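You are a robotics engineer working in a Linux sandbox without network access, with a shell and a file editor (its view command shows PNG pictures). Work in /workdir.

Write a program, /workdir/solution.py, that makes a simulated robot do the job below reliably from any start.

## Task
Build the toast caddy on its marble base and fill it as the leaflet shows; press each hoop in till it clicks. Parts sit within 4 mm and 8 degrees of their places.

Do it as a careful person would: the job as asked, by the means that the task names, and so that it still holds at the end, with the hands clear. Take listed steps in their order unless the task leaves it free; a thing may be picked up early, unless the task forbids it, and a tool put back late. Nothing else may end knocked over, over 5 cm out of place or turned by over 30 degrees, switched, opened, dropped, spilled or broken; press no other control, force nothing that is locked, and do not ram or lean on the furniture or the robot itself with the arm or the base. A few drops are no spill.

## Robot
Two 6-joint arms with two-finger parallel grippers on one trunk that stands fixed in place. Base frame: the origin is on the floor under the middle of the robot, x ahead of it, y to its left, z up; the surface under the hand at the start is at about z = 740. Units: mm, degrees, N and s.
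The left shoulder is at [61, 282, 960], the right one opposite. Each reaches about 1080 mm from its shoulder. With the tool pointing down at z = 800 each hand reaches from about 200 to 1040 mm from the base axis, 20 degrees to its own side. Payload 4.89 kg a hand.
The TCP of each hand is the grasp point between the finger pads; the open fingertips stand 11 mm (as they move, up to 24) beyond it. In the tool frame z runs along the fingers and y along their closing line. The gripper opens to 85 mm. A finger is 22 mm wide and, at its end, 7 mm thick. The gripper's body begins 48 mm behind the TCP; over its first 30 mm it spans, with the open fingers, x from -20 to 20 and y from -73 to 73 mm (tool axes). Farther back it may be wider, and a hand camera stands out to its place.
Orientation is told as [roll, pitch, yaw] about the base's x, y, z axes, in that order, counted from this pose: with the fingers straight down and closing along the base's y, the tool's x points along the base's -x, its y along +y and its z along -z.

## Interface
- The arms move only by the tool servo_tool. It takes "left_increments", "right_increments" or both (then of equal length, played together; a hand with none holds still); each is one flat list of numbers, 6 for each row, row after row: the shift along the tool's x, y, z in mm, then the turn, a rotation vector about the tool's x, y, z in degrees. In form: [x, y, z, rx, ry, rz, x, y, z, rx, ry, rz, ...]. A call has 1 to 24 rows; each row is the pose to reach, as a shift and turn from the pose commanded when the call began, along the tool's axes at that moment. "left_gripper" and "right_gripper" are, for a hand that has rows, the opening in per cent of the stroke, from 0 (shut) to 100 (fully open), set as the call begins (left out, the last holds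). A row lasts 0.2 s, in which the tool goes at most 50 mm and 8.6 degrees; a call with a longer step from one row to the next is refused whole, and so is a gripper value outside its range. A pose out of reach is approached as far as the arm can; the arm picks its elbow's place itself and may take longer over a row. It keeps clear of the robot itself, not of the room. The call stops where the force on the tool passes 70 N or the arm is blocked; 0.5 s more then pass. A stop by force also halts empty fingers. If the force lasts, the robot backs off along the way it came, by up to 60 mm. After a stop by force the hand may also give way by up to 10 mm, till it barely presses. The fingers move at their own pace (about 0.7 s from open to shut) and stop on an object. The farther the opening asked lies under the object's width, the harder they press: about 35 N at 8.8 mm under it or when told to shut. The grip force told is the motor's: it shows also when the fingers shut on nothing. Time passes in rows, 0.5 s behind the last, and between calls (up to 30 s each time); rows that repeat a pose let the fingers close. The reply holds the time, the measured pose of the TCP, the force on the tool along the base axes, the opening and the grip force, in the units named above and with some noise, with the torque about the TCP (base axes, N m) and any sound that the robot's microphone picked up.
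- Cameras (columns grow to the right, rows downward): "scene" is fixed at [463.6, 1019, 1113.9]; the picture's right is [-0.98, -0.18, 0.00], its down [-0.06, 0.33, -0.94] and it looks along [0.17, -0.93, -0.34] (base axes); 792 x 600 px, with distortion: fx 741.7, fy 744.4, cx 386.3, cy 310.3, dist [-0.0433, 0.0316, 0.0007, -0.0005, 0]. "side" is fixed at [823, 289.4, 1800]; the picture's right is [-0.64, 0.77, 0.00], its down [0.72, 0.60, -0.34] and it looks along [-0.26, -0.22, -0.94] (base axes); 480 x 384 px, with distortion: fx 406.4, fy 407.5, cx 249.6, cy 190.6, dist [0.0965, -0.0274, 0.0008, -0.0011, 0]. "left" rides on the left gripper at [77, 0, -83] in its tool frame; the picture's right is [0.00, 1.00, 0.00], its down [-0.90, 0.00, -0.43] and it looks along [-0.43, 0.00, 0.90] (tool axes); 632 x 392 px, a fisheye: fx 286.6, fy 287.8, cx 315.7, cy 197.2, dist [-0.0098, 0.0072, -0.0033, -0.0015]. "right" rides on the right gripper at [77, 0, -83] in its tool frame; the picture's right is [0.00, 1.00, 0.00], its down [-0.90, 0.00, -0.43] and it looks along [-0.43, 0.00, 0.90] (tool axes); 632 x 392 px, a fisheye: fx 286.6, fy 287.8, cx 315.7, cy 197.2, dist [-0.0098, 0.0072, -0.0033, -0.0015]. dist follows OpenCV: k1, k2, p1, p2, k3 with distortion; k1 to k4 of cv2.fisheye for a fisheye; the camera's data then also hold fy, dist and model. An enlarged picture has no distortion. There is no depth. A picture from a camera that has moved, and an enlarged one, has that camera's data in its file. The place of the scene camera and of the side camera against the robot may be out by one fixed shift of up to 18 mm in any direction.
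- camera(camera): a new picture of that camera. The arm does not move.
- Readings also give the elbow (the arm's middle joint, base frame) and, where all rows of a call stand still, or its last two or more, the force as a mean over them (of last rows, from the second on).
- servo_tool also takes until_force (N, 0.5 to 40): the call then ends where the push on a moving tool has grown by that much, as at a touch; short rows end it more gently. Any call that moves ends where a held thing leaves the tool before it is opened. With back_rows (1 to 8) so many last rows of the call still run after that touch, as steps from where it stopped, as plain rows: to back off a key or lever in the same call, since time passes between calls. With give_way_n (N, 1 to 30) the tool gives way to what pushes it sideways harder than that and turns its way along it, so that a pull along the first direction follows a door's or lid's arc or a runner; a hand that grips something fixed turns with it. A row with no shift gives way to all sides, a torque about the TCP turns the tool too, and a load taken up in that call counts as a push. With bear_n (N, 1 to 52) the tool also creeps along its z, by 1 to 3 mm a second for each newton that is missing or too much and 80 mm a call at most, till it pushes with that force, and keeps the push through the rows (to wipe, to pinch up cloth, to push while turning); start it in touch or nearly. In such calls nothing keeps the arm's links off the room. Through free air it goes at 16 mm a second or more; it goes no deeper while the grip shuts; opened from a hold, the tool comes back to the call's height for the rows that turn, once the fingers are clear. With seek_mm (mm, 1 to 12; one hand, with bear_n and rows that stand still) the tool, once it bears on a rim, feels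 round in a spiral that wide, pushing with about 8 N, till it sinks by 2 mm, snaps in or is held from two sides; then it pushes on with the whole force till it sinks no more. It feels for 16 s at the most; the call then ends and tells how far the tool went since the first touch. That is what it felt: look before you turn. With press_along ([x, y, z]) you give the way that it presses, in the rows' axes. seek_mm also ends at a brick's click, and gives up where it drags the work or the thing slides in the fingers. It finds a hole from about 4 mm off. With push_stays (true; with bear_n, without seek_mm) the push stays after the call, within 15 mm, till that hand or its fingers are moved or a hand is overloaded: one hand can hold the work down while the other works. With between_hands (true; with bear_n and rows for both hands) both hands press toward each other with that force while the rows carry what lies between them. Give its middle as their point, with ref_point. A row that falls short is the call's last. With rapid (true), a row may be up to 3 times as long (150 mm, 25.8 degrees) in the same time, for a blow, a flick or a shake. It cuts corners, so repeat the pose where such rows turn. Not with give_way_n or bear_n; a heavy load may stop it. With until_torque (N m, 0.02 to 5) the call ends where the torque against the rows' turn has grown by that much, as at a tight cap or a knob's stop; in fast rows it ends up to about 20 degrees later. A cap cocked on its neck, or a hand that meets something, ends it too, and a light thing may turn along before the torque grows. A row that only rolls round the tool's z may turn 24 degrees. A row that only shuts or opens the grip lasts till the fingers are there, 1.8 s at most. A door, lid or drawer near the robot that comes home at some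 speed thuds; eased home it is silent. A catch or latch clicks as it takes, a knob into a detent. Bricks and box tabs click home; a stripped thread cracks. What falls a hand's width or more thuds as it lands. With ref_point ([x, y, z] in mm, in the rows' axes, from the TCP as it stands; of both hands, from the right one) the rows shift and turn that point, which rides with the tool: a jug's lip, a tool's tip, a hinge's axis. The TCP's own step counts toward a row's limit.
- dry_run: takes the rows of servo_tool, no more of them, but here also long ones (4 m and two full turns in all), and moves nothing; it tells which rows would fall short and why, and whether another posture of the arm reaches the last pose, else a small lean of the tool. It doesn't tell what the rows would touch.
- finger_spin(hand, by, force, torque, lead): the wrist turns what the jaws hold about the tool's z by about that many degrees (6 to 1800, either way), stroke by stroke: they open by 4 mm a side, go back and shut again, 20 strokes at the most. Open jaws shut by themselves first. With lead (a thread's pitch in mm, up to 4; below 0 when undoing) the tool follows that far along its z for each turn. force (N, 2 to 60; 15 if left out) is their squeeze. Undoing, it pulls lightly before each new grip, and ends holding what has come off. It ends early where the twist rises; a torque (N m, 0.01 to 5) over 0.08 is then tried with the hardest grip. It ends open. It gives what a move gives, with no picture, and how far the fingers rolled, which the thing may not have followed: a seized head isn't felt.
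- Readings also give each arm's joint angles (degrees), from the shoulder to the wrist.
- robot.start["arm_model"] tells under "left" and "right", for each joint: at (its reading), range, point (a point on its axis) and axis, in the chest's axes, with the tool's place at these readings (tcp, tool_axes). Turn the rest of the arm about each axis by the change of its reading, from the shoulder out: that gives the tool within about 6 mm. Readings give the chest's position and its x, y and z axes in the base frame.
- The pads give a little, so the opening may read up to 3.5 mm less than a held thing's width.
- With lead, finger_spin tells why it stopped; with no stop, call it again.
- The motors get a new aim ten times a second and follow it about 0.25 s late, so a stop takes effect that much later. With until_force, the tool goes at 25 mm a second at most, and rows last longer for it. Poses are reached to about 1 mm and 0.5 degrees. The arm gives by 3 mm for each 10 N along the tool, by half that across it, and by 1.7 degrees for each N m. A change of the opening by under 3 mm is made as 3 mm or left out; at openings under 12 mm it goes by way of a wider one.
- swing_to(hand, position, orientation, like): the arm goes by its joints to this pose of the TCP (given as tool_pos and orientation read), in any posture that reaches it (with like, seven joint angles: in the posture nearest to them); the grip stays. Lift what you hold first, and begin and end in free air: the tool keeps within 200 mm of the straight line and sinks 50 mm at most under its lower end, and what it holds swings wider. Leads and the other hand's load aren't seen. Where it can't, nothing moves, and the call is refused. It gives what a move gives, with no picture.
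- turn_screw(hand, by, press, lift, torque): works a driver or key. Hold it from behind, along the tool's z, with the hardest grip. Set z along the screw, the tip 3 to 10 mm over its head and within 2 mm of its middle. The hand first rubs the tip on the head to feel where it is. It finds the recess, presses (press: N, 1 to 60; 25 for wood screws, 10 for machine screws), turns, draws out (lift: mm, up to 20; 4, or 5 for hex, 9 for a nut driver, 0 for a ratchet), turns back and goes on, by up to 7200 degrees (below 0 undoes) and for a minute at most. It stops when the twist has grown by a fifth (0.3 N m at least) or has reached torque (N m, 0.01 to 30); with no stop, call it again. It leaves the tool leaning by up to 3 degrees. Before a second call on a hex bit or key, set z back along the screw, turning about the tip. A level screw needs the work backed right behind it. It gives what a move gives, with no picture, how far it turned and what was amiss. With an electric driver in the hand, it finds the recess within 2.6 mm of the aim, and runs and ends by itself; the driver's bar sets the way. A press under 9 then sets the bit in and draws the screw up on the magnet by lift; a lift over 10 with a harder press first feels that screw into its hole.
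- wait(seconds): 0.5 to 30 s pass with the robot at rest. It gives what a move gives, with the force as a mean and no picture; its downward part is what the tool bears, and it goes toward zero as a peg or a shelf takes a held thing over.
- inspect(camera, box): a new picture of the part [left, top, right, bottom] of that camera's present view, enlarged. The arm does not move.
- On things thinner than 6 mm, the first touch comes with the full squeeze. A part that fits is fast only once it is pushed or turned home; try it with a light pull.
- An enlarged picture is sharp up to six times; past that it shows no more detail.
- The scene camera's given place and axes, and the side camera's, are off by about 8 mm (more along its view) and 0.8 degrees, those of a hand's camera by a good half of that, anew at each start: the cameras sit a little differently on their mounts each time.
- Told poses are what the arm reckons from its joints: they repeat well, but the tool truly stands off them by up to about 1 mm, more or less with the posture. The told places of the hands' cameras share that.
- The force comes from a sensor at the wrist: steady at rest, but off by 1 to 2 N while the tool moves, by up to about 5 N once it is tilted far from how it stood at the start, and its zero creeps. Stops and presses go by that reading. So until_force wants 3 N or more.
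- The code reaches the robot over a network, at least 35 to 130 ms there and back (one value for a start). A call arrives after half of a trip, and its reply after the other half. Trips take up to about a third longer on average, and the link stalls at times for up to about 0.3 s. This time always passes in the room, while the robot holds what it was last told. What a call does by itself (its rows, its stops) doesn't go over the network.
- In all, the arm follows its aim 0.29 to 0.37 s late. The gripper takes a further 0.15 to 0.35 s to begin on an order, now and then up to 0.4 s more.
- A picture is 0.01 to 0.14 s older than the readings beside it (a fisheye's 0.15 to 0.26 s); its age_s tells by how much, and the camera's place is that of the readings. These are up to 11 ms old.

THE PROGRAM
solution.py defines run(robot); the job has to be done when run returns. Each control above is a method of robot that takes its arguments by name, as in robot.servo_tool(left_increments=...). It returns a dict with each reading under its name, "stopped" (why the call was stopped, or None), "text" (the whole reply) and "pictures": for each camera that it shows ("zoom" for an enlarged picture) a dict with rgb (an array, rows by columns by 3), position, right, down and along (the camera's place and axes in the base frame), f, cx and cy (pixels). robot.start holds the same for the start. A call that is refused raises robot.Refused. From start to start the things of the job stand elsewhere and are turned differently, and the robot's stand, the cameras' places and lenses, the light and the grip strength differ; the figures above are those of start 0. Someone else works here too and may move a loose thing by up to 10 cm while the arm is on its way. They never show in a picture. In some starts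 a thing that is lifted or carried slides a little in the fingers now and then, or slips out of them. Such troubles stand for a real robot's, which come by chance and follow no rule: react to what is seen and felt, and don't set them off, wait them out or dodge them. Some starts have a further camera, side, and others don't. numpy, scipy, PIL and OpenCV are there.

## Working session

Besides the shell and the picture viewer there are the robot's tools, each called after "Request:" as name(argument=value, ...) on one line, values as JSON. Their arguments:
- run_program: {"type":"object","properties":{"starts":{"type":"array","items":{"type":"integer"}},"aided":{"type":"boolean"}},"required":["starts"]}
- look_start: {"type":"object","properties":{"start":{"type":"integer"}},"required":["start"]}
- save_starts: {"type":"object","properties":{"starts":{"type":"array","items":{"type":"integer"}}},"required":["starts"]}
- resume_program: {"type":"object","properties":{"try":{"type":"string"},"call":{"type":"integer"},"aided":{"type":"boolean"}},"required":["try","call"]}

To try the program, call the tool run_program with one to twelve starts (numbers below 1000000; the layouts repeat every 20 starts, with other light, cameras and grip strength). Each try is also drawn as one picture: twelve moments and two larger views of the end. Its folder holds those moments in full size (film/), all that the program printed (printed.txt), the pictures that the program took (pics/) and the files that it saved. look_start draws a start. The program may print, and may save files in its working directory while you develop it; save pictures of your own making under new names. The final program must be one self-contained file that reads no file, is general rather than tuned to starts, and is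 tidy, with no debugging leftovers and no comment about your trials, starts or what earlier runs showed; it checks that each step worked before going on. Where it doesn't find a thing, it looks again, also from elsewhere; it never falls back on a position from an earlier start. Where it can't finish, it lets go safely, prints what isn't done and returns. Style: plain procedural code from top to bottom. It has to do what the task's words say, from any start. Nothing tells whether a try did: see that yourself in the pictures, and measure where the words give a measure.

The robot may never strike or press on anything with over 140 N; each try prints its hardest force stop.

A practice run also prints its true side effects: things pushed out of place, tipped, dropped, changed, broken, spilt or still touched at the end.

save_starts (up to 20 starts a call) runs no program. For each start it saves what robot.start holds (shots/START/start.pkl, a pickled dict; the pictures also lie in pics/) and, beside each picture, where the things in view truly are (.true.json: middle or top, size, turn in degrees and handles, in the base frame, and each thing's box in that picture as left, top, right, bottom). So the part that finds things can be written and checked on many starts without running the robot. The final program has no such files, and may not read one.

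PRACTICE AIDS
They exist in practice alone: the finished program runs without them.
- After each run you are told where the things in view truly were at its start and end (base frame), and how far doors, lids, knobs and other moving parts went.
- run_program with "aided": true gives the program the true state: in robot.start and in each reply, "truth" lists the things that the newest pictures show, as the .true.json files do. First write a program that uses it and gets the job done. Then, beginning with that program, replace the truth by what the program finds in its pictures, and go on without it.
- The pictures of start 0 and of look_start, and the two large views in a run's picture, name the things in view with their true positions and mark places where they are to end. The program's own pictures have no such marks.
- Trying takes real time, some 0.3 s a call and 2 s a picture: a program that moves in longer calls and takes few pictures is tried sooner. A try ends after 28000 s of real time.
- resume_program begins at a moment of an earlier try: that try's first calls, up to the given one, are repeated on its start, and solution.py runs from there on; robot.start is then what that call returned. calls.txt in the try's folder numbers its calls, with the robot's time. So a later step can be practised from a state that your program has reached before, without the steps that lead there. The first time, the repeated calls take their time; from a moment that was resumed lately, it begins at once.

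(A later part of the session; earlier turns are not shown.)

```bash
cd /workdir && ls && wc -l src/*.py && cat src/a_head.py src/b_motion.py
```

```text
__pycache__
build.sh
dev
leaf.py
m.py
pics
runs
shots
solution.py
src
start0
summ.py
summ.txt
v
  126 src/a_head.py
  136 src/b_motion.py
  532 src/c_vision.py
  215 src/d_find.py
  311 src/e_task.py
   61 src/x_debug.py
 1381 total
"""Builds the toast caddy as the leaflet shows: five hoops, two pots, four slices of toast.

Parts are found with the hand cameras: roughly by matching their plan in a picture laid flat on
the table, then exactly by fitting their outline to the edges in enlarged pictures.
A pose is a pair (position, rotation matrix) in the base frame; units are mm, degrees and N.
"""
from functools import partial

import cv2
import numpy as np
from scipy.ndimage import gaussian_filter1d, maximum_filter1d
from scipy.spatial.transform import Rotation

# ---------------------------------------------------------------- sizes of the parts

TABLE_Z = 740.0
BOARD_HEIGHT = 10.0
BASE_SIZE = (95.0, 226.0, 22.0)
STAND_SIZE = (90.0, 260.0, 14.0)
STAND_PITCH = 50.0
HOOP_PITCH = 24.0
HOOP_SPAN = 60.0
HOOP_HEIGHT = 66.5
HOOP_BEND = 18.0
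WIRE = 5.0
HOLE_RADIUS = 2.95
HOLE_DEPTH = 16.0
WELL_OFFSET = 83.0
WELL_DEPTH = 16.0
WELL_RADIUS = 22.7
POT_SIZE = 44.0
MOUTH_RADIUS = 19.5
TOAST_THICKNESS = 12.0
TOAST_HEIGHT = 76.0
TOAST_PEAK_X = 7.0
TOAST_PITCH = 66.0
TOAST_PROFILE = np.array([
    (-67.5, 0), (67.5, 0), (66.3, 16.7), (62.8, 29.2), (55.1, 41.3), (45.5, 50.9), (34.0, 59.9),
    (22.5, 68.9), (14.8, 73.8), (7.1, 75.8), (-0.6, 73.8), (-7.3, 68.5), (-19.8, 55.1),
    (-31.3, 41.3), (-38.0, 34.4), (-44.7, 22.8), (-50.5, 16.7), (-61.1, 10.9), (-64.9, 6.1)])

MARBLE_TINT = np.array([1.04, 1.0, 0.96])

HANDS = ("left", "right")
STROKE = 85.0
UP = np.array([0.0, 0.0, 1.0])
DOWN = np.diag([-1.0, 1.0, -1.0])

state = {}


class Setback(Exception):
    """A step did not go as planned; it is tried again after a fresh look."""


# ---------------------------------------------------------------- geometry

def unit(vectors):
    return vectors / (np.linalg.norm(vectors, axis=-1, keepdims=True) + 1e-12)


def turn(vector):
    """The rotation matrix of a rotation vector."""
    return Rotation.from_rotvec(np.array(vector, float), degrees=True).as_matrix()


def turn_vector(rotation):
    return Rotation.from_matrix(rotation).as_rotvec(degrees=True)


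def yawed(angle):
    return turn([0, 0, angle])


def heading(direction):
    return np.degrees(np.arctan2(direction[1], direction[0]))


def wrapped(angle, period=360.0):
    return (angle + period / 2) % period - period / 2


def angle_between(first, second):
    return np.degrees(np.arccos(np.clip(unit(first) @ unit(second), -1, 1)))


def placed(pose, points):
    """Points given in the frame of the pose, in the outer frame."""
    return pose[0] + np.asarray(points, float) @ pose[1].T


def local(pose, points):
    return (np.asarray(points, float) - pose[0]) @ pose[1]


def compose(outer, inner):
    return placed(outer, inner[0]), outer[1] @ inner[1]


def inverse(pose):
    return -pose[0] @ pose[1], pose[1].T


def shifted(pose, offset):
    return placed(pose, offset), pose[1]


def box_corners(low, high):
    return np.array([(x, y, z) for x in (low[0], high[0]) for y in (low[1], high[1])
                     for z in (low[2], high[2])], float)


def fingertip_reach(opening):
    """How far the fingertips stand beyond the TCP: they swing on an arc as they shut."""
    return 24.0 - 13.0 * (max(opening - 8.0, 0.0) / (STROKE - 8.0)) ** 2.3



def frame_along(axis):
    """The least turn that takes z to the axis."""
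    pivot = np.cross(UP, axis) + [1e-9, 0, 0]
    return turn(unit(pivot) * angle_between(UP, axis))


def on_table(point):
    return 330 < point[0] < 950 and abs(point[1]) < 720


# ---------------------------------------------------------------- moving the arms

def command(control, **arguments):
    reply = getattr(state["robot"], control)(**arguments)
    state["reply"].update(reply)
    return reply


def tool_pose(hand):
    angles = state["reply"][hand + "_orientation"]
    return (np.array(state["reply"][hand + "_tool_pos"], float),
            Rotation.from_euler("xyz", angles, degrees=True).as_matrix() @ DOWN)


def opening_of(hand):
    return state["reply"][hand + "_width"]


def grip_force(hand):
    return state["reply"][hand + "_gripper_force"]


def other(hand):
    return "right" if hand == "left" else "left"


def side_of(hand):
    return 1 if hand == "left" else -1


def servo(hand, rows, opening=None, **options):
    """Runs the rows. Returns whether they ended early at a touch."""
    options[hand + "_increments"] = [float(value) for value in np.ravel(rows)]
    if opening is not None:
        options[hand + "_gripper"] = float(np.clip(100 * opening / STROKE, 0, 100))
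    reply = command("servo_tool", **options)
    stopped = reply["stopped"] or ""
    state["clicked"] |= any(word in str(reply.get("heard")) for word in ("snap", "click"))
    if "left the tool" in stopped and hand in state["held"]:
        part, _ = state["held"].pop(hand)
        raise Setback(f"the {part['kind']} slipped out of the fingers")
    if stopped and "until_force" not in options:
        raise Setback(stopped)
    return bool(stopped)


def set_opening(hand, opening):
    servo(hand, [np.zeros(6)], opening)


def yaw_and_tilt(rotation):
    """A tool's orientation as a yaw, and the tilt away from pointing straight down that precedes it."""
    x, y, z, w = Rotation.from_matrix(rotation @ DOWN).as_quat()
    yaw = wrapped(np.degrees(2 * np.arctan2(z, w)))
    return yaw, turn_vector(yawed(-yaw) @ rotation @ DOWN)


def move(hand, goal, opening=None, step=40.0, **options):
    """Goes straight to the goal, easing in and out, and leaves out what is finer than the arm can do.
    The wrist never turns through the back, where its stop is. Returns whether the move ended early at a touch."""
    start = tool_pose(hand)
    shift = np.where(abs(goal[0] - start[0]) > 0.4, goal[0] - start[0], 0)
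    rotation = goal[1] if np.linalg.norm(turn_vector(start[1].T @ goal[1])) > 0.45 else start[1]
    (first_yaw, first_tilt), (last_yaw, last_tilt) = yaw_and_tilt(start[1]), yaw_and_tilt(rotation)
    angle = np.hypot(last_yaw - first_yaw, np.linalg.norm(last_tilt - first_tilt))
    count = int(np.ceil(max(np.linalg.norm(shift) / step, angle / 7.0, 1e-6)))
    shares = np.cumsum(np.convolve(np.ones(count) / count, [0.5, 0.5]))
    path = [(start[0] + share * shift,
             yawed(first_yaw + share * (last_yaw - first_yaw))
             @ turn(first_tilt + share * (last_tilt - first_tilt)) @ DOWN) for share in [*shares, 1.0]]
    for leg in np.array_split(np.arange(len(path)), int(np.ceil(len(path) / 22))):
        origin = inverse(tool_pose(hand))
        rows = [np.append(shift, turn_vector(rotation)) for shift, rotation in (compose(origin, path[i]) for i in leg)]
        if servo(hand, rows, opening, **options):
            return True
        opening = None
    return False


def miss(hand, goal):
    """How far the tool is from the goal, with a degree counted as a millimetre."""
    shift, rotation = compose(inverse(tool_pose(hand)), goal)
    return np.linalg.norm(np.append(shift, turn_vector(rotation)))


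def settle(hand, goal, tolerance=1.3):
    for _ in range(2):
        if miss(hand, goal) > tolerance:
            move(hand, goal, step=15.0)
    if miss(hand, goal) > 3:
        raise Setback("the arm does not reach its goal")


def moved_by(hand, shift):
    position, rotation = tool_pose(hand)
    return position + shift, rotation


def feel(hand, goal, force=5.0):
    """Goes slowly to the goal. Returns whether it touched something on the way."""
    return move(hand, goal, step=5.0, until_force=force)


def at_height(pose, z):
    return np.append(pose[0][:2], z), pose[1]


def rise(hand, z):
    if tool_pose(hand)[0][2] < z - 3:
        move(hand, at_height(tool_pose(hand), z), step=25.0)


def clear_height(hand):
    """The TCP's height at which the hand and its load pass over all that stands on the table."""
    load = state["held"][hand][0]["height"] if hand in state["held"] else 0
    return state["table"] + 132 + load


def travel(hand, goal, opening=None):
    """Goes to the goal, or over it where it lies low, without sweeping through things on the table."""
    rise(hand, clear_height(hand))
    move(hand, at_height(goal, max(goal[0][2], clear_height(hand))), opening)


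def park(hand):
    goal = np.array([480.0, 500.0 * side_of(hand), state["table"] + 300]), DOWN
    if miss(hand, goal) > 10:
        travel(hand, goal)


def make_room(hand, point):
    """Parks the other hand if it is in the way of this one's work at the point."""
    if side_of(hand) * (point[1] - tool_pose(other(hand))[0][1]) < 260:
        park(other(hand))
```

```bash
cd /workdir && cat src/c_vision.py
```

```text
# ---------------------------------------------------------------- pictures

def camera_pose(picture):
    axes = np.column_stack([picture["right"], picture["down"], picture["along"]])
    return np.array(picture["position"], float), Rotation.from_matrix(axes).as_matrix()


def make_view(hand, picture):
    """A hand camera's picture with the pose and opening that its hand had."""
    image = cv2.GaussianBlur(picture["rgb"] * state["balance"][hand], (0, 0), 0.7)
    return dict(picture, image=image, hand=hand, tool=tool_pose(hand), opening=opening_of(hand))


def eye_pose(view):
    return compose(view["tool"], state["mount"][view["hand"]])


def project(view, points):
    x, y, z = np.moveaxis(local(eye_pose(view), points), -1, 0)
    if view.get("model") == "fisheye":
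        radius = np.hypot(x, y) + 1e-9
        angle = np.minimum(np.arctan2(radius, z), 1.4)
        scale = angle * np.polyval([*view["dist"][::-1], 1], angle ** 2) / radius
    else:
        scale = 1 / np.maximum(z, 1.0)
    return np.stack([x * scale * view["f"] + view["cx"],
                     y * scale * view.get("fy", view["f"]) + view["cy"]], -1)


def behind_gripper(view, points):
    eye = state["mount"][view["hand"]][0]
    rays = local(view["tool"], points) - eye
    tip, half = fingertip_reach(view["opening"]), view["opening"] / 2
    hidden = np.zeros(rays.shape[:-1], bool)
    for x in (19.0, 11.0, 0.0, -11.0):
        part = (x - eye[0]) / np.minimum(rays[..., 0], -1e-6)
        y, z = abs(eye[1] + part * rays[..., 1]), eye[2] + part * rays[..., 2]
        finger = (x < 19) & (z < tip + 2) & (y > half - 0.5) & (y < half + 16)
        links = (z < tip - 36) & (y < half + 36) & (y > half + (z - tip + 46) * half / 45)
        hidden |= (part < 1) & (finger | links | (z < -45) & (y < 60))
    if "load" in view:
        hidden |= np.linalg.norm(np.cross(unit(rays), view["load"] - eye), axis=-1) < 0.66 * POT_SIZE
    return hidden


def sample(view, points):
    """The colours at which a two-dimensional array of points is seen, and which of them are seen."""
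    pixels = project(view, points).astype(np.float32)
    height, width = view["image"].shape[:2]
    u, v = pixels[..., 0], pixels[..., 1]
    seen = (u > 1) & (u < width - 2) & (v > 1) & (v < height - 2) & ~behind_gripper(view, points)
    if view.get("model") == "fisheye":
        seen &= np.hypot(u - view["cx"], v - view["cy"]) < 1.08 * view["f"]
    return cv2.remap(view["image"], u, v, cv2.INTER_LINEAR, borderMode=cv2.BORDER_REPLICATE), seen


def flat_grid(low, high, z, cell):
    x, y = np.meshgrid(np.arange(low[0], high[0], cell), np.arange(low[1], high[1], cell), indexing="ij")
    return np.stack([x, y, np.full_like(x, z)], -1)


def lay_flat(views, grid):
    """The pictures laid on a level grid, each cell from the camera that is nearest above it."""
    image = np.zeros(grid.shape, np.float32)
    nearest = np.full(grid.shape[:2], np.inf)
    for view in views:
        colours, seen = sample(view, grid)
        distance = np.linalg.norm(grid - eye_pose(view)[0], axis=-1)
        better = seen & (distance < nearest)
        image[better], nearest[better] = colours[better], distance[better]
    return image, np.isfinite(nearest)


# ---------------------------------------------------------------- colours

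def ratio(colours, first, second):
    return np.log((colours[..., first] + 8) / (colours[..., second] + 8))


def lightness(colours):
    return np.log(colours.mean(-1) + 8)


def warmth(colours):
    return ratio(colours, 0, 2)


def ramp(values, low, high):
    return np.clip((values - low) / (high - low), 0, 1)


def marble_likeness(colours):
    return 0.3 * lightness(colours) - abs(warmth(colours) - 0.05)


def hole_likeness(colours):
    return -colours.mean(-1) / 200


def copper_likeness(colours):
    return warmth(colours) + ratio(colours, 0, 1) - 0.5 * np.maximum(lightness(colours), 4.2)


def red_likeness(colours):
    return ramp(ratio(colours, 0, 1) + 0.6 * np.minimum(ratio(colours, 2, 1), 0), 0.15, 0.55)


def butter_likeness(colours):
    return ramp(-ratio(colours, 2, 1) - 1.5 * abs(ratio(colours, 0, 1)), 0.08, 0.24)


def blue_likeness(colours):
    return np.maximum(ramp(-warmth(colours), -0.1, 0.7), butter_likeness(colours))


def darkness(colours):
    return -lightness(colours)


def toast_likeness(colours):
    return np.clip(-ratio(colours, 2, 1), -0.1, 0.7) * 1.5


# ---------------------------------------------------------------- outlines
# An outline function takes the eye's place in the part's frame. It returns groups of
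# (points, outward normals across the line of sight, likeness function, kind of edge). The kind is 0 where
# the likeness falls outwards, None where it may also rise, and for a wire its half width.

def rounded_rectangle(width, length, radius):
    corners = []
    for quarter, (x, y) in enumerate([(1, 1), (-1, 1), (-1, -1), (1, -1)]):
        angles = np.radians(90 * quarter + np.linspace(0, 90, 4))
        centre = np.array([x * (width / 2 - radius), y * (length / 2 - radius)])
        corners.append(centre + radius * np.column_stack([np.cos(angles), np.sin(angles)]))
    return np.vstack(corners)


def circle(radius, count):
    angles = np.linspace(0, 2 * np.pi, count, endpoint=False)
    return radius * np.column_stack([np.cos(angles), np.sin(angles)])


def along_polygon(corners, spacing):
    """Evenly spread points on a closed counter-clockwise polygon, and its direction at each."""
    sides = np.roll(corners, -1, 0) - corners
    lengths = np.linalg.norm(sides, axis=1)
    ends = np.cumsum(lengths)
    stations = np.arange(spacing / 2, ends[-1], spacing)
    side = np.searchsorted(ends, stations)
    directions = unit(sides)[side]
    points = corners[side] + directions * (stations - ends[side] + lengths[side])[:, None]
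    return np.pad(points, ((0, 0), (0, 1))), np.pad(directions, ((0, 0), (0, 1)))


def across_sight(points, directions, outward, eye):
    normals = unit(np.cross(directions, points - eye))
    return normals * np.sign(np.sum(normals * outward, axis=1))[:, None]


def prism_silhouette(corners, bottom, top, eye, spacing):
    """The silhouette of a polygon drawn out along z."""
    rim, directions = along_polygon(corners, spacing)
    outward = np.cross(directions, UP)
    facing = np.sum(outward * (eye - rim), axis=1) > 0
    points, normals = [], []
    for z, side in ((top, 1), (bottom, -1)):
        edge = facing != ((eye[2] - z) * side > 0)
        points.append(rim[edge] + z * UP)
        normals.append(across_sight(points[-1], directions[edge], outward[edge] + side * UP, eye))
    sides = np.roll(corners, -1, 0) - corners
    side_normals = unit(np.column_stack([sides[:, 1], -sides[:, 0]]))
    side_facing = np.sum(side_normals * (eye[:2] - corners), axis=1) > 0
    heights = np.linspace(bottom, top, max(int((top - bottom) / spacing), 3) + 2)[1:-1]
    for i in np.flatnonzero(side_facing != np.roll(side_facing, 1)):
        points.append(np.column_stack([np.tile(corners[i], (len(heights), 1)), heights]))
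        normals.append(across_sight(points[-1], UP, np.append(side_normals[i] + side_normals[i - 1], 0), eye))
    return np.vstack(points), np.vstack(normals)


def hole_places(slot):
    y = (slot - 2) * HOOP_PITCH
    return np.array([(-HOOP_SPAN / 2, y, 0), (HOOP_SPAN / 2, y, 0)])


def rings(centres, radius, spacing, eye):
    """Points on level circles, and their normals."""
    ring, directions = along_polygon(circle(radius, 72), spacing)
    points = (np.asarray(centres, float)[:, None] + ring).reshape(-1, 3)
    repeats = (len(centres), 1)
    return points, across_sight(points, np.tile(directions, repeats), np.tile(ring, repeats), eye)


def above(outline, level):
    """The outline of a part that is hidden below this level."""
    return lambda eye: [(points[points[:, 2] > level], normals[points[:, 2] > level], *rest)
                        for points, normals, *rest in outline(eye)]


def base_outline(eye):
    """The frame is in the middle of the top face."""
    width, length, height = BASE_SIZE
    wells = [(0, -WELL_OFFSET, -1.5), (0, WELL_OFFSET, -1.5)]
    groups = [(*prism_silhouette(rounded_rectangle(width, length, 15), -height, 0, eye, 5), marble_likeness, 0),
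              (*rings(wells, WELL_RADIUS, 4, eye), lightness, None)]
    free = [hole_places(slot) - 1.4 * UP for slot in range(5) if slot not in state["hoops"]]
    if free:
        groups.append((*rings(np.vstack(free), HOLE_RADIUS, np.pi * HOLE_RADIUS / 6, eye), hole_likeness, 0))
    return groups


def stand_outline(eye):
    """The frame is in the middle of the top face."""
    width, length, height = STAND_SIZE
    return [(*prism_silhouette(rounded_rectangle(width, length, 5), -height, 0, eye, 5), warmth, 0)]


def hoop_line():
    """Points along the middle of the wire. The frame is between the feet, x along the bar, z up."""
    bar = HOOP_HEIGHT - WIRE / 2
    angles = np.radians(np.arange(0, 90, 9))
    half = [(HOOP_SPAN / 2, z) for z in np.arange(2, bar - HOOP_BEND - 1, 2.5)]
    half += list(np.array([HOOP_SPAN / 2, bar]) + HOOP_BEND * (np.column_stack([np.cos(angles), np.sin(angles)]) - 1))
    half += [(x, bar) for x in np.arange(HOOP_SPAN / 2 - HOOP_BEND, 1, -2.5)]
    return np.array([(x, 0, z) for x, z in half] + [(-x, 0, z) for x, z in half[::-1]])


def hoop_outline(eye):
    line = hoop_line()
    groups = [(line, unit(np.cross(np.gradient(line, axis=0), line - eye)), copper_likeness, WIRE / 2)]
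    for x in (-HOOP_SPAN / 2, HOOP_SPAN / 2):
        foot = np.array([x, 0, 0.5])
        away = unit((foot - eye) * [1, 1, 0]) * (1 if eye[2] < 0 else -1)
        outward = np.array([yawed(angle) @ away for angle in np.linspace(-30, 30, 7)])
        points = foot + outward * WIRE / 2
        groups.append((points, across_sight(points, np.cross(UP, outward), outward - UP, eye), copper_likeness, 0))
    return groups


def toast_outline(eye):
    """The frame is in the middle of the cut edge, x away from the tail, z up."""
    axes = np.array([[1, 0, 0], [0, 0, 1], [0, -1, 0]], float)
    half = TOAST_THICKNESS / 2
    points, normals = prism_silhouette(TOAST_PROFILE, -half, half, axes @ eye, 2.5)
    return [(points @ axes, normals @ axes, toast_likeness, 0)]


def mouth_outline(eye, filling):
    """The inner edge of a pot's rim; `filling` is the likeness that tells the inside from the rim."""
    return [(*rings([POT_SIZE / 2 * UP], MOUTH_RADIUS, 2, eye), filling, 0)]


def pot_outline(eye, likeness, filling=None):
    """The frame is in the pot's middle, z towards its mouth."""
    half = POT_SIZE / 2
    groups = [(*prism_silhouette(circle(half, 90), -half, half, eye, 2.5), likeness, 0)]
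    return groups + (mouth_outline(eye, filling) if filling and eye[2] > half + 15 else [])


# ---------------------------------------------------------------- fitting outlines to edges

EDGE_STEP = 0.15


def edge_table(outline, pose, view, reach):
    """For each visible point of the outline, how strong an edge lies at each offset along its normal."""
    eye = eye_pose(view)[0]
    count = int(reach / EDGE_STEP)
    all_points, all_normals, tables = [], [], []
    for points, normals, likeness, half_width in outline(local(pose, eye)):
        if not len(points):
            continue
        points, normals = placed(pose, points), normals @ pose[1].T
        margin = int(round((half_width or 0) / EDGE_STEP))
        offsets = np.arange(-count - margin - 8, count + margin + 9) * EDGE_STEP
        colours, seen = sample(view, points[:, None] + offsets[:, None] * normals[:, None])
        pixel = np.linalg.norm(pose[0] - eye) / view["f"]
        blur = max(pixel, 0.25) / EDGE_STEP
        fall = -gaussian_filter1d(likeness(colours), blur, axis=1, order=1) * 3.2 * blur
        fall = np.where(seen, fall, 0)[:, 8:-8]
        if half_width is None:
            fall = abs(fall)
        elif half_width:
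            outer, inner = np.maximum(fall[:, 2 * margin:], 0), np.maximum(-fall[:, :-2 * margin], 0)
            fall = np.sqrt(outer * inner)
        visible = seen[:, len(offsets) // 2]
        all_points.append(points[visible])
        all_normals.append(normals[visible])
        tables.append(np.maximum(fall[visible], 0))
    return np.vstack(all_points), np.vstack(all_normals), np.vstack(tables)


def motion_rows(points, normals, frame):
    """How far each point goes along its normal for a shift (mm) and turn (degrees) of the frame."""
    return np.hstack([normals @ frame[1], np.radians(np.cross(points - frame[0], normals) @ frame[1])])


def nudged(pose, change):
    return compose(pose, (change[:3], turn(change[3:])))


def strongest_edges(table):
    middle = table.shape[1] // 2
    offsets = np.arange(table.shape[1]) - middle
    best = np.argmax(np.sqrt(table) * (1 - 0.4 * (offsets / middle) ** 2), axis=1)
    strength = table[np.arange(len(table)), best]
    return offsets[best] * EDGE_STEP, ramp(strength, 0.03, 0.15) * (abs(offsets[best]) < middle)


def robust_solve(rows, offsets, weights, spread, drift, scale):
    """Least squares that ignores stray edges and keeps drift + result within about the spread of zero."""
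    stiffness = (scale / np.maximum(spread, 1e-3)) ** 2
    change = np.zeros(rows.shape[1])
    for _ in range(6):
        trust = weights / (1 + ((offsets - rows @ change) / scale) ** 2) ** 2
        change = np.linalg.solve(rows.T @ (rows * trust[:, None]) + np.diag(stiffness),
                                 rows.T @ (trust * offsets) - stiffness * drift)
    return change


def search_edges(rows, table, spread):
    """The change of pose, within about the spread, that puts the most points on edges."""
    random = np.random.default_rng(0)
    middle = table.shape[1] // 2
    kept = np.zeros((1, 6))
    for shrink, slack in ((1.0, 1.2), (0.4, 0.7), (0.15, 0.4)):
        merit = maximum_filter1d(np.sqrt(np.minimum(table, 0.5)), 2 * int(slack / EDGE_STEP) + 1, axis=1)
        merit[:, [0, -1]] = 0
        changes = np.vstack([kept, kept[random.integers(len(kept), size=1500)]
                             + random.normal(size=(1500, 6)) * spread * shrink])
        columns = np.clip(np.rint(changes @ rows.T / EDGE_STEP).astype(int) + middle, 0, 2 * middle)
        score = merit[np.arange(len(table)), columns].mean(1)
        score *= 1 - 0.004 * np.sum((changes / np.maximum(spread, 1e-3)) ** 2, axis=1)
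        kept = changes[np.argsort(-score)[:15]]
    return kept[0]


def fit(outline, pose, views, spread, pivot=(0, 0, 0)):
    """Fits an outline to the views, starting from a pose that is off by about the spread
    (mm along and degrees about the part's axes, through the pivot).
    Returns the pose and the share of the outline that lies on edges."""
    spread, pivot = np.array(spread, float), np.array(pivot, float)
    frame, drift, support = shifted(pose, pivot), np.zeros(6), 0.0
    for reach in (2.5 * max(spread[:3].max(), 0.7 * spread[3:].max()) + 2, 2.0, 1.2, 1.0):
        parts = [edge_table(outline, shifted(frame, -pivot), view, reach) for view in views]
        points, normals, table = (np.vstack(column) for column in zip(*parts))
        if len(points) < 12:
            return pose, 0.0
        rows = motion_rows(points, normals, frame)
        if reach > 2.0:
            change = search_edges(rows, table, spread)
        else:
            offsets, weights = strongest_edges(table)
            change = robust_solve(rows, offsets, weights, spread, drift, reach / 2.5)
            support = np.mean(weights * (abs(offsets - rows @ change) < 0.7))
        frame, drift = nudged(frame, change), drift + change
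    return shifted(frame, -pivot), support


def calibrate(hand, base, views, base_spread):
    """Finds the camera's true place on its hand together with the base's pose, from views of the base."""
    spread = np.array([*base_spread, 4, 4, 4, 0.6, 0.6, 0.6])
    poses = [fit(base_outline, base, [view], (5, 5, 4, 0.7, 0.7, 1.5)) for view in views]
    marks = box_corners((-40, -90, 0), (40, 90, 0))[::2]
    sightings = [(view, local(eye_pose(view), placed(pose, marks))) for view, (pose, support) in zip(views, poses)
                 if support > 0.45]
    if len(sightings) < 3:
        return base, 0.0
    drift, support = np.zeros(12), 0.0
    for reach in (None, None, None, 1.5, 1.0, 1.0):
        rows, offsets, weights = [], [], []
        for view, seen_marks in sightings:
            eye = eye_pose(view)
            if reach is None:
                points = np.repeat(placed(base, marks), 2, axis=0)
                sight = np.repeat(unit(seen_marks @ eye[1].T), 2, axis=0)
                normals = unit(np.cross(sight, np.tile(eye[1].T[:2], (len(marks), 1))))
                found, weight = np.sum((eye[0] - points) * normals, axis=1), np.full(len(points), 30.0)
            else:
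                points, normals, table = edge_table(base_outline, base, view, reach)
                found, weight = strongest_edges(table)
            rows.append(np.hstack([motion_rows(points, normals, base), -motion_rows(points, normals, eye)]))
            offsets.append(found)
            weights.append(weight)
        rows, offsets, weights = np.vstack(rows), np.concatenate(offsets), np.concatenate(weights)
        scale = 0.6 if reach else 20.0
        change = robust_solve(rows, offsets, weights * (0.04 if reach else scale ** 2 / 60), spread, drift, scale)
        base, state["mount"][hand] = nudged(base, change[:6]), nudged(state["mount"][hand], change[6:])
        drift += change
        support = np.mean(weights * (abs(offsets - rows @ change) < 0.7))
    return base, support


# ---------------------------------------------------------------- finding parts roughly

def patch(low, high, spacing=2.0):
    return flat_grid(low, high, 0, spacing)[..., :2].reshape(-1, 2) + spacing / 2


def border(width, length, inner, outer):
    points = patch((-width / 2 - outer, -length / 2 - outer), (width / 2 + outer, length / 2 + outer))
    return points[(abs(points[:, 0]) > width / 2 + inner) | (abs(points[:, 1]) > length / 2 + inner)]


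def match_plan(grid, layers, yaws, count=1):
    """Where on the grid a plan fits best. A layer is (feature image, points of the plan, weight);
    the score is the weighted sum of each feature's mean at its points. Returns [(score, pose)]."""
    cell = grid[1, 0, 0] - grid[0, 0, 0]
    best, best_yaw = np.full(grid.shape[:2], -np.inf), np.zeros(grid.shape[:2])
    for yaw in yaws:
        score = 0
        for feature, points, weight in layers:
            cells = np.rint(points @ yawed(yaw)[:2, :2].T / cell).astype(int)
            half = abs(cells).max(0)
            kernel = np.zeros(2 * half + 1, np.float32)
            np.add.at(kernel, tuple((cells + half).T), weight / len(points))
            score = score + cv2.filter2D(feature.astype(np.float32), -1, kernel, borderType=cv2.BORDER_CONSTANT)
        best_yaw[score > best] = yaw
        best = np.maximum(best, score)
    matches = []
    for _ in range(count):
        at = np.unravel_index(np.argmax(best), best.shape)
        matches.append((best[at], (grid[at].copy(), yawed(best_yaw[at]))))
        best[np.linalg.norm(grid - grid[at], axis=-1) < 15] = -np.inf
    return matches


def table_grid(z, cell):
    return flat_grid((330, -700), (980, 720), z, cell)


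def spot_base(views):
    """Likely poses of the marble base: a pale, colourless slab with ten dark holes."""
    width, length, height = BASE_SIZE
    grid = table_grid(state["table"] + height, 2.0)
    image, seen = lay_flat(views, grid)
    light = lightness(image)
    pale = seen * ramp(abs(warmth(image) - 0.05), 0.35, 0.1) * ramp(light - np.median(light[seen]), -0.6, -0.1)
    dots = cv2.morphologyEx(light, cv2.MORPH_BLACKHAT, np.ones((7, 7), np.uint8))
    dots = cv2.dilate(seen * ramp(dots, 0.1, 0.5).astype(np.float32), np.ones((3, 3), np.uint8))
    holes = np.vstack([hole_places(slot) for slot in range(5)])[:, :2]
    layers = [(pale, patch((-width / 2, -length / 2), (width / 2, length / 2)), 1.0),
              (pale, border(width, length, 6, 22), -1.0),
              (dots, holes, 0.6), (dots, holes[:-2] + [0, HOOP_PITCH / 2], -0.4)]
    return [pose for _, pose in match_plan(grid, layers, np.arange(-88, 92, 4), 3)]


def spot_stand(views):
    """The likely pose of the hoops' wooden stand on its black board."""
    width, length, height = STAND_SIZE
    grid = table_grid(state["table"] + BOARD_HEIGHT + height, 3.0)
    image, seen = lay_flat(views, grid)
    light = lightness(image)
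    wood = seen * ramp(warmth(image), 0.15, 0.45)
    black = seen * (1 - wood) * ramp(light - np.median(light[seen]), -0.2, -0.6)
    layers = [(wood, patch((-width / 2, -length / 2), (width / 2, length / 2)), 1.0),
              (black, border(width, length, 4, 22), 1.0)]
    return match_plan(grid, layers, np.arange(-88, 92, 4))[0]


def spot_rack(views):
    """The likely pose of the blue cooling board, at the middle of its top."""
    grid = table_grid(state["table"] + BOARD_HEIGHT, 3.0)
    image, seen = lay_flat(views, grid)
    light = lightness(image)
    blue = seen * ramp(-warmth(image), 0.0, 0.2) * ramp(light - np.median(light[seen]), -0.9, -0.6)
    layers = [(blue, border(240, 240, 0, 28), 1.0), (blue, border(300, 300, 2, 24), -1.0)]
    return match_plan(grid, layers, np.arange(-44, 46, 2))[0]



def sight_lines(view, pixels):
    """The directions in which the pixels look."""
    flat = (np.asarray(pixels, float) - [view["cx"], view["cy"]]) / [view["f"], view.get("fy", view["f"])]
    if view.get("model") == "fisheye":
        radius = np.linalg.norm(flat, axis=-1, keepdims=True) + 1e-9
        angle = radius / np.polyval([*view["dist"][::-1], 1], radius ** 2)
        flat = flat * np.tan(np.minimum(angle, 1.4)) / radius
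    return unit(np.column_stack([flat, np.ones(len(flat))])) @ eye_pose(view)[1].T


def pot_blobs(view, likeness):
    """Patches of the pot's colour as (merit, place on the table, convex outline in pixels), the best first."""
    strength = likeness(view["image"])
    eye = eye_pose(view)[0]
    blobs = []
    gap = np.ones((int(view["f"] / 120) * 2 + 1,) * 2, np.uint8)
    for level in (0.3, 0.55, 0.8):
        mask = cv2.morphologyEx((strength > level).astype(np.uint8), cv2.MORPH_CLOSE, gap)
        for contour in cv2.findContours(mask, cv2.RETR_EXTERNAL, cv2.CHAIN_APPROX_SIMPLE)[0]:
            hull = cv2.convexHull(contour)[:, 0].astype(np.float32)
            if cv2.contourArea(hull) < 60:
                continue
            lines = sight_lines(view, hull)
            middle = unit(lines.max(0) + lines.min(0))
            distance = (state["table"] + 27 - eye[2]) / min(middle[2], -0.05)
            place = eye + distance * middle
            across = distance * (lines / (lines @ middle)[:, None]) @ frame_along(middle)[:, :2]
            short, long = sorted(cv2.minAreaRect(across.astype(np.float32))[1])
            inside = cv2.fillConvexPoly(np.zeros_like(mask), hull.astype(np.int32), 1) > 0
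            shape = np.exp(-4 * (np.log(short / 46 + 1e-6) ** 2 + np.log(long / 58 + 1e-6) ** 2))
            if shape > 0.1 and on_table(place):
                blobs.append((shape * strength[inside].mean(), place, hull))
    return sorted(blobs, key=lambda blob: -blob[0])


def solve_pot(views, likeness, near):
    """The pose of the pot-sized cylinder whose silhouettes best match the coloured patches in the views.
    Each side of a silhouette gives a plane that touches the cylinder; for a given axis they fix its middle."""
    normals, levels = [], []
    for view in views:
        blobs = [blob for blob in pot_blobs(view, likeness) if np.linalg.norm(blob[1] - near) < 45]
        if not blobs:
            return None
        lines = sight_lines(view, blobs[0][2])
        frame = frame_along(unit(lines.mean(0)))
        flat = lines @ frame
        directions = circle(1, 48)
        extents = (flat[:, :2] / flat[:, 2:] @ directions.T).max(0)
        normals.append(unit(np.column_stack([directions, -extents])) @ frame.T)
        levels.append(normals[-1] @ eye_pose(view)[0])
    normals, levels = np.vstack(normals), np.concatenate(levels)
    axes = unit(np.random.default_rng(0).normal(size=(4000, 3)))
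    cosines = abs(axes @ normals.T)
    targets = levels - POT_SIZE / 2 * (cosines + np.sqrt(1 - cosines ** 2))
    weights = np.ones_like(targets)
    for _ in range(4):
        matrices = np.einsum("kn,ni,nj->kij", weights, normals, normals)
        middles = np.linalg.solve(matrices, ((weights * targets) @ normals)[..., None])[..., 0]
        weights = 1 / (1 + (middles @ normals.T - targets) ** 2)
    best = np.argmax(weights.sum(1))
    return middles[best], frame_along(axes[best] * np.sign(axes[best][2]))
```

```bash
cd /workdir && cat src/d_find.py src/x_debug.py build.sh
```

```text
# ---------------------------------------------------------------- the parts

def make_parts():
    """The parts in the leaflet's order. 'place' is where a part belongs, in the frame of the base;
    'grip' is the tool's pose in the part's frame; the openings are for coming down on it and for letting go."""
    def at(x, y, z, yaw=0):
        return np.array([x, y, z], float), yawed(yaw)

    def gripped(x, top, depth, width):
        return np.array([x, 0, top - depth + fingertip_reach(width)]), DOWN

    half = POT_SIZE / 2
    hoops = [dict(kind="hoop", name=f"hoop {5 - slot}", slot=slot, hand="left", outline=hoop_outline,
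                  box=box_corners((-33, -3, 0), (33, 3, HOOP_HEIGHT)), height=HOOP_HEIGHT - 15,
                  place=at(0, (slot - 2) * HOOP_PITCH, -HOLE_DEPTH), grip=gripped(0, HOOP_HEIGHT, 15, WIRE),
                  wide=32.0, loose=14.0) for slot in (4, 3, 2, 1, 0)]
    pots = [dict(kind="pot", name=name, likeness=likeness, filling=filling,
                 outline=partial(pot_outline, likeness=likeness, filling=filling),
                 box=box_corners((-half,) * 3, (half,) * 3), height=POT_SIZE - 10,
                 place=at(0, side * WELL_OFFSET, half - WELL_DEPTH, -90 * side),
                 grip=gripped(0, half, 19, POT_SIZE), wide=66.0, loose=56.0)
            for name, likeness, filling, side in (("butter pot", blue_likeness, warmth, 1),
                                                  ("jam pot", red_likeness, darkness, -1))]
    slices = [dict(kind="toast", name=f"slice {gap + 1}", hand="right", outline=toast_outline,
                   box=box_corners((-68, -6, 0), (68, 6, TOAST_HEIGHT)), height=TOAST_HEIGHT - 13,
                   place=at(0, (1.5 - gap) * HOOP_PITCH, 0),
                   grip=gripped(TOAST_PEAK_X, TOAST_HEIGHT, 14, TOAST_THICKNESS),
                   wide=36.0, loose=15.5) for gap in range(4)]
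    return hoops + pots + slices


def place_of(part):
    return compose(state["base"], part["place"])


# ---------------------------------------------------------------- looking

def viewpoint(hand, target, yaw, slope, distance):
    """The tool's pose whose camera faces the target from that distance, looking `slope` degrees off straight down."""
    eye, axes = state["mount"][hand]
    rotation = yawed(yaw) @ turn([0, angle_between(axes[:, 2], UP) - slope, 0]) @ DOWN
    return target - rotation @ (eye + distance * axes[:, 2]), rotation


def look(hand, points, margin=10.0):
    """An enlarged picture of the points and a margin (mm) round them."""
    lens = dict(state["lens"][hand], hand=hand, tool=tool_pose(hand))
    pixels = project(lens, points)
    pad = margin * lens["f"] / np.linalg.norm(np.mean(points, axis=0) - eye_pose(lens)[0])
    size = np.array(lens["rgb"].shape[1::-1])
    low = np.clip(pixels.min(0) - pad, 0, size - 40).astype(int)
    high = np.clip(pixels.max(0) + pad, low + 40, size).astype(int)
    return make_view(hand, command("inspect", camera=hand, box=[*low.tolist(), *high.tolist()])["pictures"]["zoom"])


def look_from(hand, points, yaw, slope, distance, margin=10.0):
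    goal = viewpoint(hand, np.mean(points, axis=0), yaw, slope, distance)
    make_room(hand, goal[0])
    travel(hand, goal, STROKE)
    return look(hand, points, margin)


def overviews(hand):
    """Whole pictures of the table from one place after another, for as long as the caller asks for more."""
    park(other(hand))
    for x, y in ((500, 220), (430, 400), (430, 20), (620, 330), (620, 60), (520, -180)):
        travel(hand, (np.array([x, y * side_of(hand), state["table"] + 310.0]), DOWN), STROKE)
        yield make_view(hand, command("camera", camera=hand)["pictures"][hand])


def top_corners(pose, size):
    return placed(pose, box_corners((-size[0] / 2, -size[1] / 2, 0), (size[0] / 2, size[1] / 2, 0)))


def yaw_of(pose):
    return heading(pose[1][:, 0])


def levelled(pose, z):
    return np.append(pose[0][:2], z), yawed(yaw_of(pose))


# ---------------------------------------------------------------- finding the base

def view_base(hand, base, yaw, slope, distance, margin=15.0):
    return look_from(hand, top_corners(base, BASE_SIZE), yaw_of(base) + yaw, slope, distance, margin)


def base_guesses(hand):
    if state["base"] is not None:
        yield state["base"]
    for overview in overviews(hand):
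        yield from spot_base([overview])


def find_base(hand):
    """Returns the view in which the base was recognised."""
    for guess in base_guesses(hand):
        if guess[0][0] < 820:
            view = view_base(hand, guess, 0, 10, 280, 25)
            base, support = fit(base_outline, guess, [view], (8, 8, 3, 0.4, 0.4, 3))
            if support > 0.6:
                state["base"] = levelled(base, state["table"] + BASE_SIZE[2])
                return view
    raise Setback("the marble base is not to be seen")


def calibrate_camera(hand):
    """Finds the camera's place on the hand, and its colour cast, from the marble base."""
    park(other(hand))
    views = [find_base(hand)]
    views += [view_base(hand, state["base"], yaw * side_of(hand), slope, distance)
              for yaw, slope, distance in ((70, 18, 200), (0, 24, 210), (-70, 36, 390))]
    base, support = calibrate(hand, state["base"], views, (8, 8, 0.7, 0.1, 0.1, 3))
    if support < 0.6:
        raise Setback("the views of the base disagree")
    state["table"] = base[0][2] - BASE_SIZE[2]
    state["base"] = levelled(base, base[0][2])
    colours, seen = sample(views[0], placed(base, flat_grid((-22, -55), (22, 55), 0, 1.0)))
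    colours = colours[seen & (colours.max(-1) < 245)]
    if len(colours) > 100:
        marble = np.median(colours, axis=0)
        state["balance"][hand] *= marble[1] / marble * MARBLE_TINT


def refit_base(view):
    part, in_hand = state["held"].get(view["hand"], (None, None))
    if part and part["kind"] == "pot":
        view = dict(view, load=in_hand[0])
    base, support = fit(base_outline, state["base"], [view], (2, 2, 0, 0, 0, 0.7))
    return base if support > 0.45 else None


def registered(view):
    """The view shifted so that it shows the base where the working hand has found it."""
    base, support = fit(base_outline, state["base"], [view], (1.5, 1.5, 1, 0.1, 0.1, 0.4))
    if support < 0.4:
        return view
    return dict(view, tool=compose(state["base"], compose(inverse(base), view["tool"])))


# ---------------------------------------------------------------- finding loose parts

def holder_guesses(hand, name, spot):
    if name in state:
        yield state[name]
    for overview in overviews(hand):
        score, pose = spot([overview])
        if score > 0.35:
            yield pose


def hoop_in_stand(hand):
    standing = above(hoop_outline, STAND_SIZE[2] + 2)
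    for guess in holder_guesses(hand, "stand", spot_stand):
        view = look_from(hand, top_corners(guess, STAND_SIZE) + 20 * UP, yaw_of(guess) + 30, 30, 290, 30)
        stand, support = fit(stand_outline, guess, [view], (8, 8, 0, 0, 0, 3))
        if support > 0.5:
            state["stand"] = stand
            for slot in range(-2, 3):
                guess = shifted(stand, (0, slot * STAND_PITCH, -STAND_SIZE[2]))
                pose, support = fit(standing, guess, [view], (1, 1, 0.3, 5, 0.5, 1.5), (0, 0, 7))
                if support > 0.55:
                    return pose
            return None


def toast_in_rack(hand):
    for rack in holder_guesses(hand, "rack", spot_rack):
        guesses = [shifted(rack, (-19, slot * TOAST_PITCH, 0)) for slot in (1.5, 0.5, -0.5, -1.5)]
        corners = placed(rack, box_corners((-87, -105, 0), (49, 105, TOAST_HEIGHT)))
        view = look_from(hand, corners, yaw_of(rack), 15, 300, 20)
        for guess in guesses:
            pose, support = fit(toast_outline, guess, [view], (7, 7, 0.3, 3, 0.3, 3))
            if support > 0.6:
                state["rack"] = rack
                return pose


def examine_pot(hand, part, place):
    """Looks from two sides at what may be the pot. Returns its pose, if it is."""
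    corners = place + part["box"]
    views = [look_from(hand, corners, yaw, 32, 420, 35) for yaw in (-45, 45)]
    pose = solve_pot(views, part["likeness"], place)
    if pose is None or not 16 < pose[0][2] - state["table"] < 62:
        return None
    pose, support = fit(partial(part["outline"], filling=None), pose, views, (1.5, 1.5, 1.5, 3, 3, 0))
    return pose if support > 0.55 else None


def find_pot(part):
    refused = []
    for hand in HANDS:
        for overview in overviews(hand):
            for merit, place, _ in pot_blobs(overview, part["likeness"]):
                if merit > 0.2 and len(refused) < 8 and all(np.linalg.norm(place - spot) > 30 for spot in refused):
                    pose = examine_pot(hand, part, place)
                    if pose is not None:
                        return pose
                    refused.append(place)


def mouth_direction(hand, part, pose):
    """Looks at the end of the pot that faces up or towards the robot, to tell whether it is the open one."""
    axis = pose[1][:, 2]
    if axis[2] > 0.7:
        view = look_from(hand, placed(pose, part["box"]), 0, 15, 240)
    else:
        axis = -axis * np.sign(axis[0] + 1e-9)
        view = look_from(hand, placed(pose, part["box"]), heading(-axis), 45, 310)
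    _, support = fit(partial(mouth_outline, filling=part["filling"]), (pose[0], frame_along(axis)), [view],
                     (1, 1, 0.3, 0, 0, 0))
    return axis if support > 0.65 else -axis


# ================================================================ DEBUG ONLY
import pickle, sys, traceback, time
_D = dict(log=None, views=[], fits=[], truth={}, lasttruth=[])
def _ps(p): return '%s %s' % (np.round(p[0], 1).tolist(), Rotation.from_matrix(p[1]).as_euler('xyz', degrees=True).round(1).tolist())
def _log(*a):
    _D['log'].write('%6.1f #%d ' % (state.get('reply', {}).get('clock', 0), _D.get('n', 0)) + ' '.join(str(x) for x in a) + '\n'); _D['log'].flush()
_print = print
def print(*a):
    _log('PRINT', *a); _print('%.0f' % state['reply']['clock'], *a)
_command = command
def command(control, **k):
    r = _command(control, **k); _D['n'] = _D.get('n', 0) + 1
    if 'truth' in r: _D['lasttruth'] = r['truth']
    if control == 'servo_tool':
        for h in HANDS:
            if h + '_increments' in k:
                _log('  servo', h, len(k[h + '_increments']) // 6, {q: round(v, 1) for q, v in k.items() if 'incr' not in q and not isinstance(v, list)}, r[h + '_tool_pos'], r[h + '_orientation'], 'F', r[h + '_wrist_force'], 'w', r[h + '_width'], r[h + '_gripper_force'], (r['stopped'] or '')[-60:], r.get('heard', ''))
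    return r
_make_view = make_view
def make_view(hand, picture):
    v = _make_view(hand, picture); v['id'] = len(_D['views'])
    q = {k: x for k, x in v.items() if k not in ('image', 'rgb')}
    q.update(jpg=cv2.imencode('.jpg', v['rgb'], [cv2.IMWRITE_JPEG_QUALITY, 97, cv2.IMWRITE_JPEG_SAMPLING_FACTOR, cv2.IMWRITE_JPEG_SAMPLING_FACTOR_444])[1], truth=_D['lasttruth'], by=[f.name for f in traceback.extract_stack()[-6:-1]], clock=state['reply']['clock'], call=_D.get('n', 0))
    _D['views'].append(q); return v
_above = above
def above(outline, level):
    f = _above(outline, level); f.inner = (outline, level); return f
def _oname(o):
    if hasattr(o, 'inner'): n, k = _oname(o.inner[0]); return n, dict(k, above=o.inner[1])
    if isinstance(o, partial): return o.func.__name__, {k: (v.__name__ if callable(v) else v) for k, v in o.keywords.items()}
    return o.__name__, {}
def _near(name, pose):
    key, off = {'hoop': ('hoop', 33.2), 'toast': ('toast', 38), 'pot': ('pot', 0), 'base': ('marble', -11)}.get(name.split('_')[0], (None, 0))
    c = placed(pose, (0, 0, off)); L = [t for t in _D['lasttruth'] if key and key in t['name']]
    if not L: return ''
    t = min(L, key=lambda t: np.linalg.norm(c - t['centre']))
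    return 'ERR %s true yaw %s tilt %s' % ((c - t['centre']).round(1).tolist(), t.get('yaw'), t.get('tilt'))
_fit = fit
def fit(outline, pose, views, spread, pivot=(0, 0, 0), **k):
    p, s = _fit(outline, pose, views, spread, pivot, **k); by = traceback.extract_stack()[-2].name
    d = compose(inverse(pose), p); n = _oname(outline)
    _log('FIT%d' % len(_D['fits']), by, n[0], [v['id'] for v in views], 'sup %.2f' % s, _ps(p), 'delta', _ps(d), _near(n[0], p))
    _D['fits'].append(dict(by=by, outline=n, guess=pose, views=[(v['id'], v['tool']) for v in views], load=[v.get('load') for v in views], spread=spread, pivot=pivot, pose=p, support=s, hoops=set(state['hoops']), mount=dict(state['mount']), clock=state['reply']['clock']))
    return p, s
def _traced(f):
    def g(*a, **k):
        _log('>', f.__name__, [x['name'] if isinstance(x, dict) and 'name' in x else x for x in a if isinstance(x, (str, float, int)) or isinstance(x, dict) and 'name' in x]); return f(*a, **k)
    return g
for _n in 'calibrate_camera fetch pick hand_over put_in line_up press_hoop check_seat recover examine_pot find_base install'.split():
    if _n in globals(): globals()[_n] = _traced(globals()[_n])
_run = run
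def run(robot):
    _D.update(log=open('log.txt', 'w'), views=[], fits=[], n=0, ends=[])
    t0, c0 = time.time(), time.process_time()
    try: _run(robot)
    except Exception:
        _log(traceback.format_exc()); _print(traceback.format_exc()[-900:])
    finally:
        _log('END', 'real %.0f s cpu %.0f s' % (time.time() - t0, time.process_time() - c0)); pickle.dump(dict(views=_D['views'], fits=_D['fits'], ends=_D['ends'], state={k: v for k, v in state.items() if k in ('mount', 'balance', 'table', 'base', 'stand', 'rack')}), open('log.pkl', 'wb'))
#!/bin/bash
# build.sh [final]
cd /workdir; if [ "$1" = final ]; then cat src/[a-w]*.py > solution.py; else cat src/[a-z]*.py > solution.py; fi; python3 -m py_compile solution.py && wc -l solution.py
```

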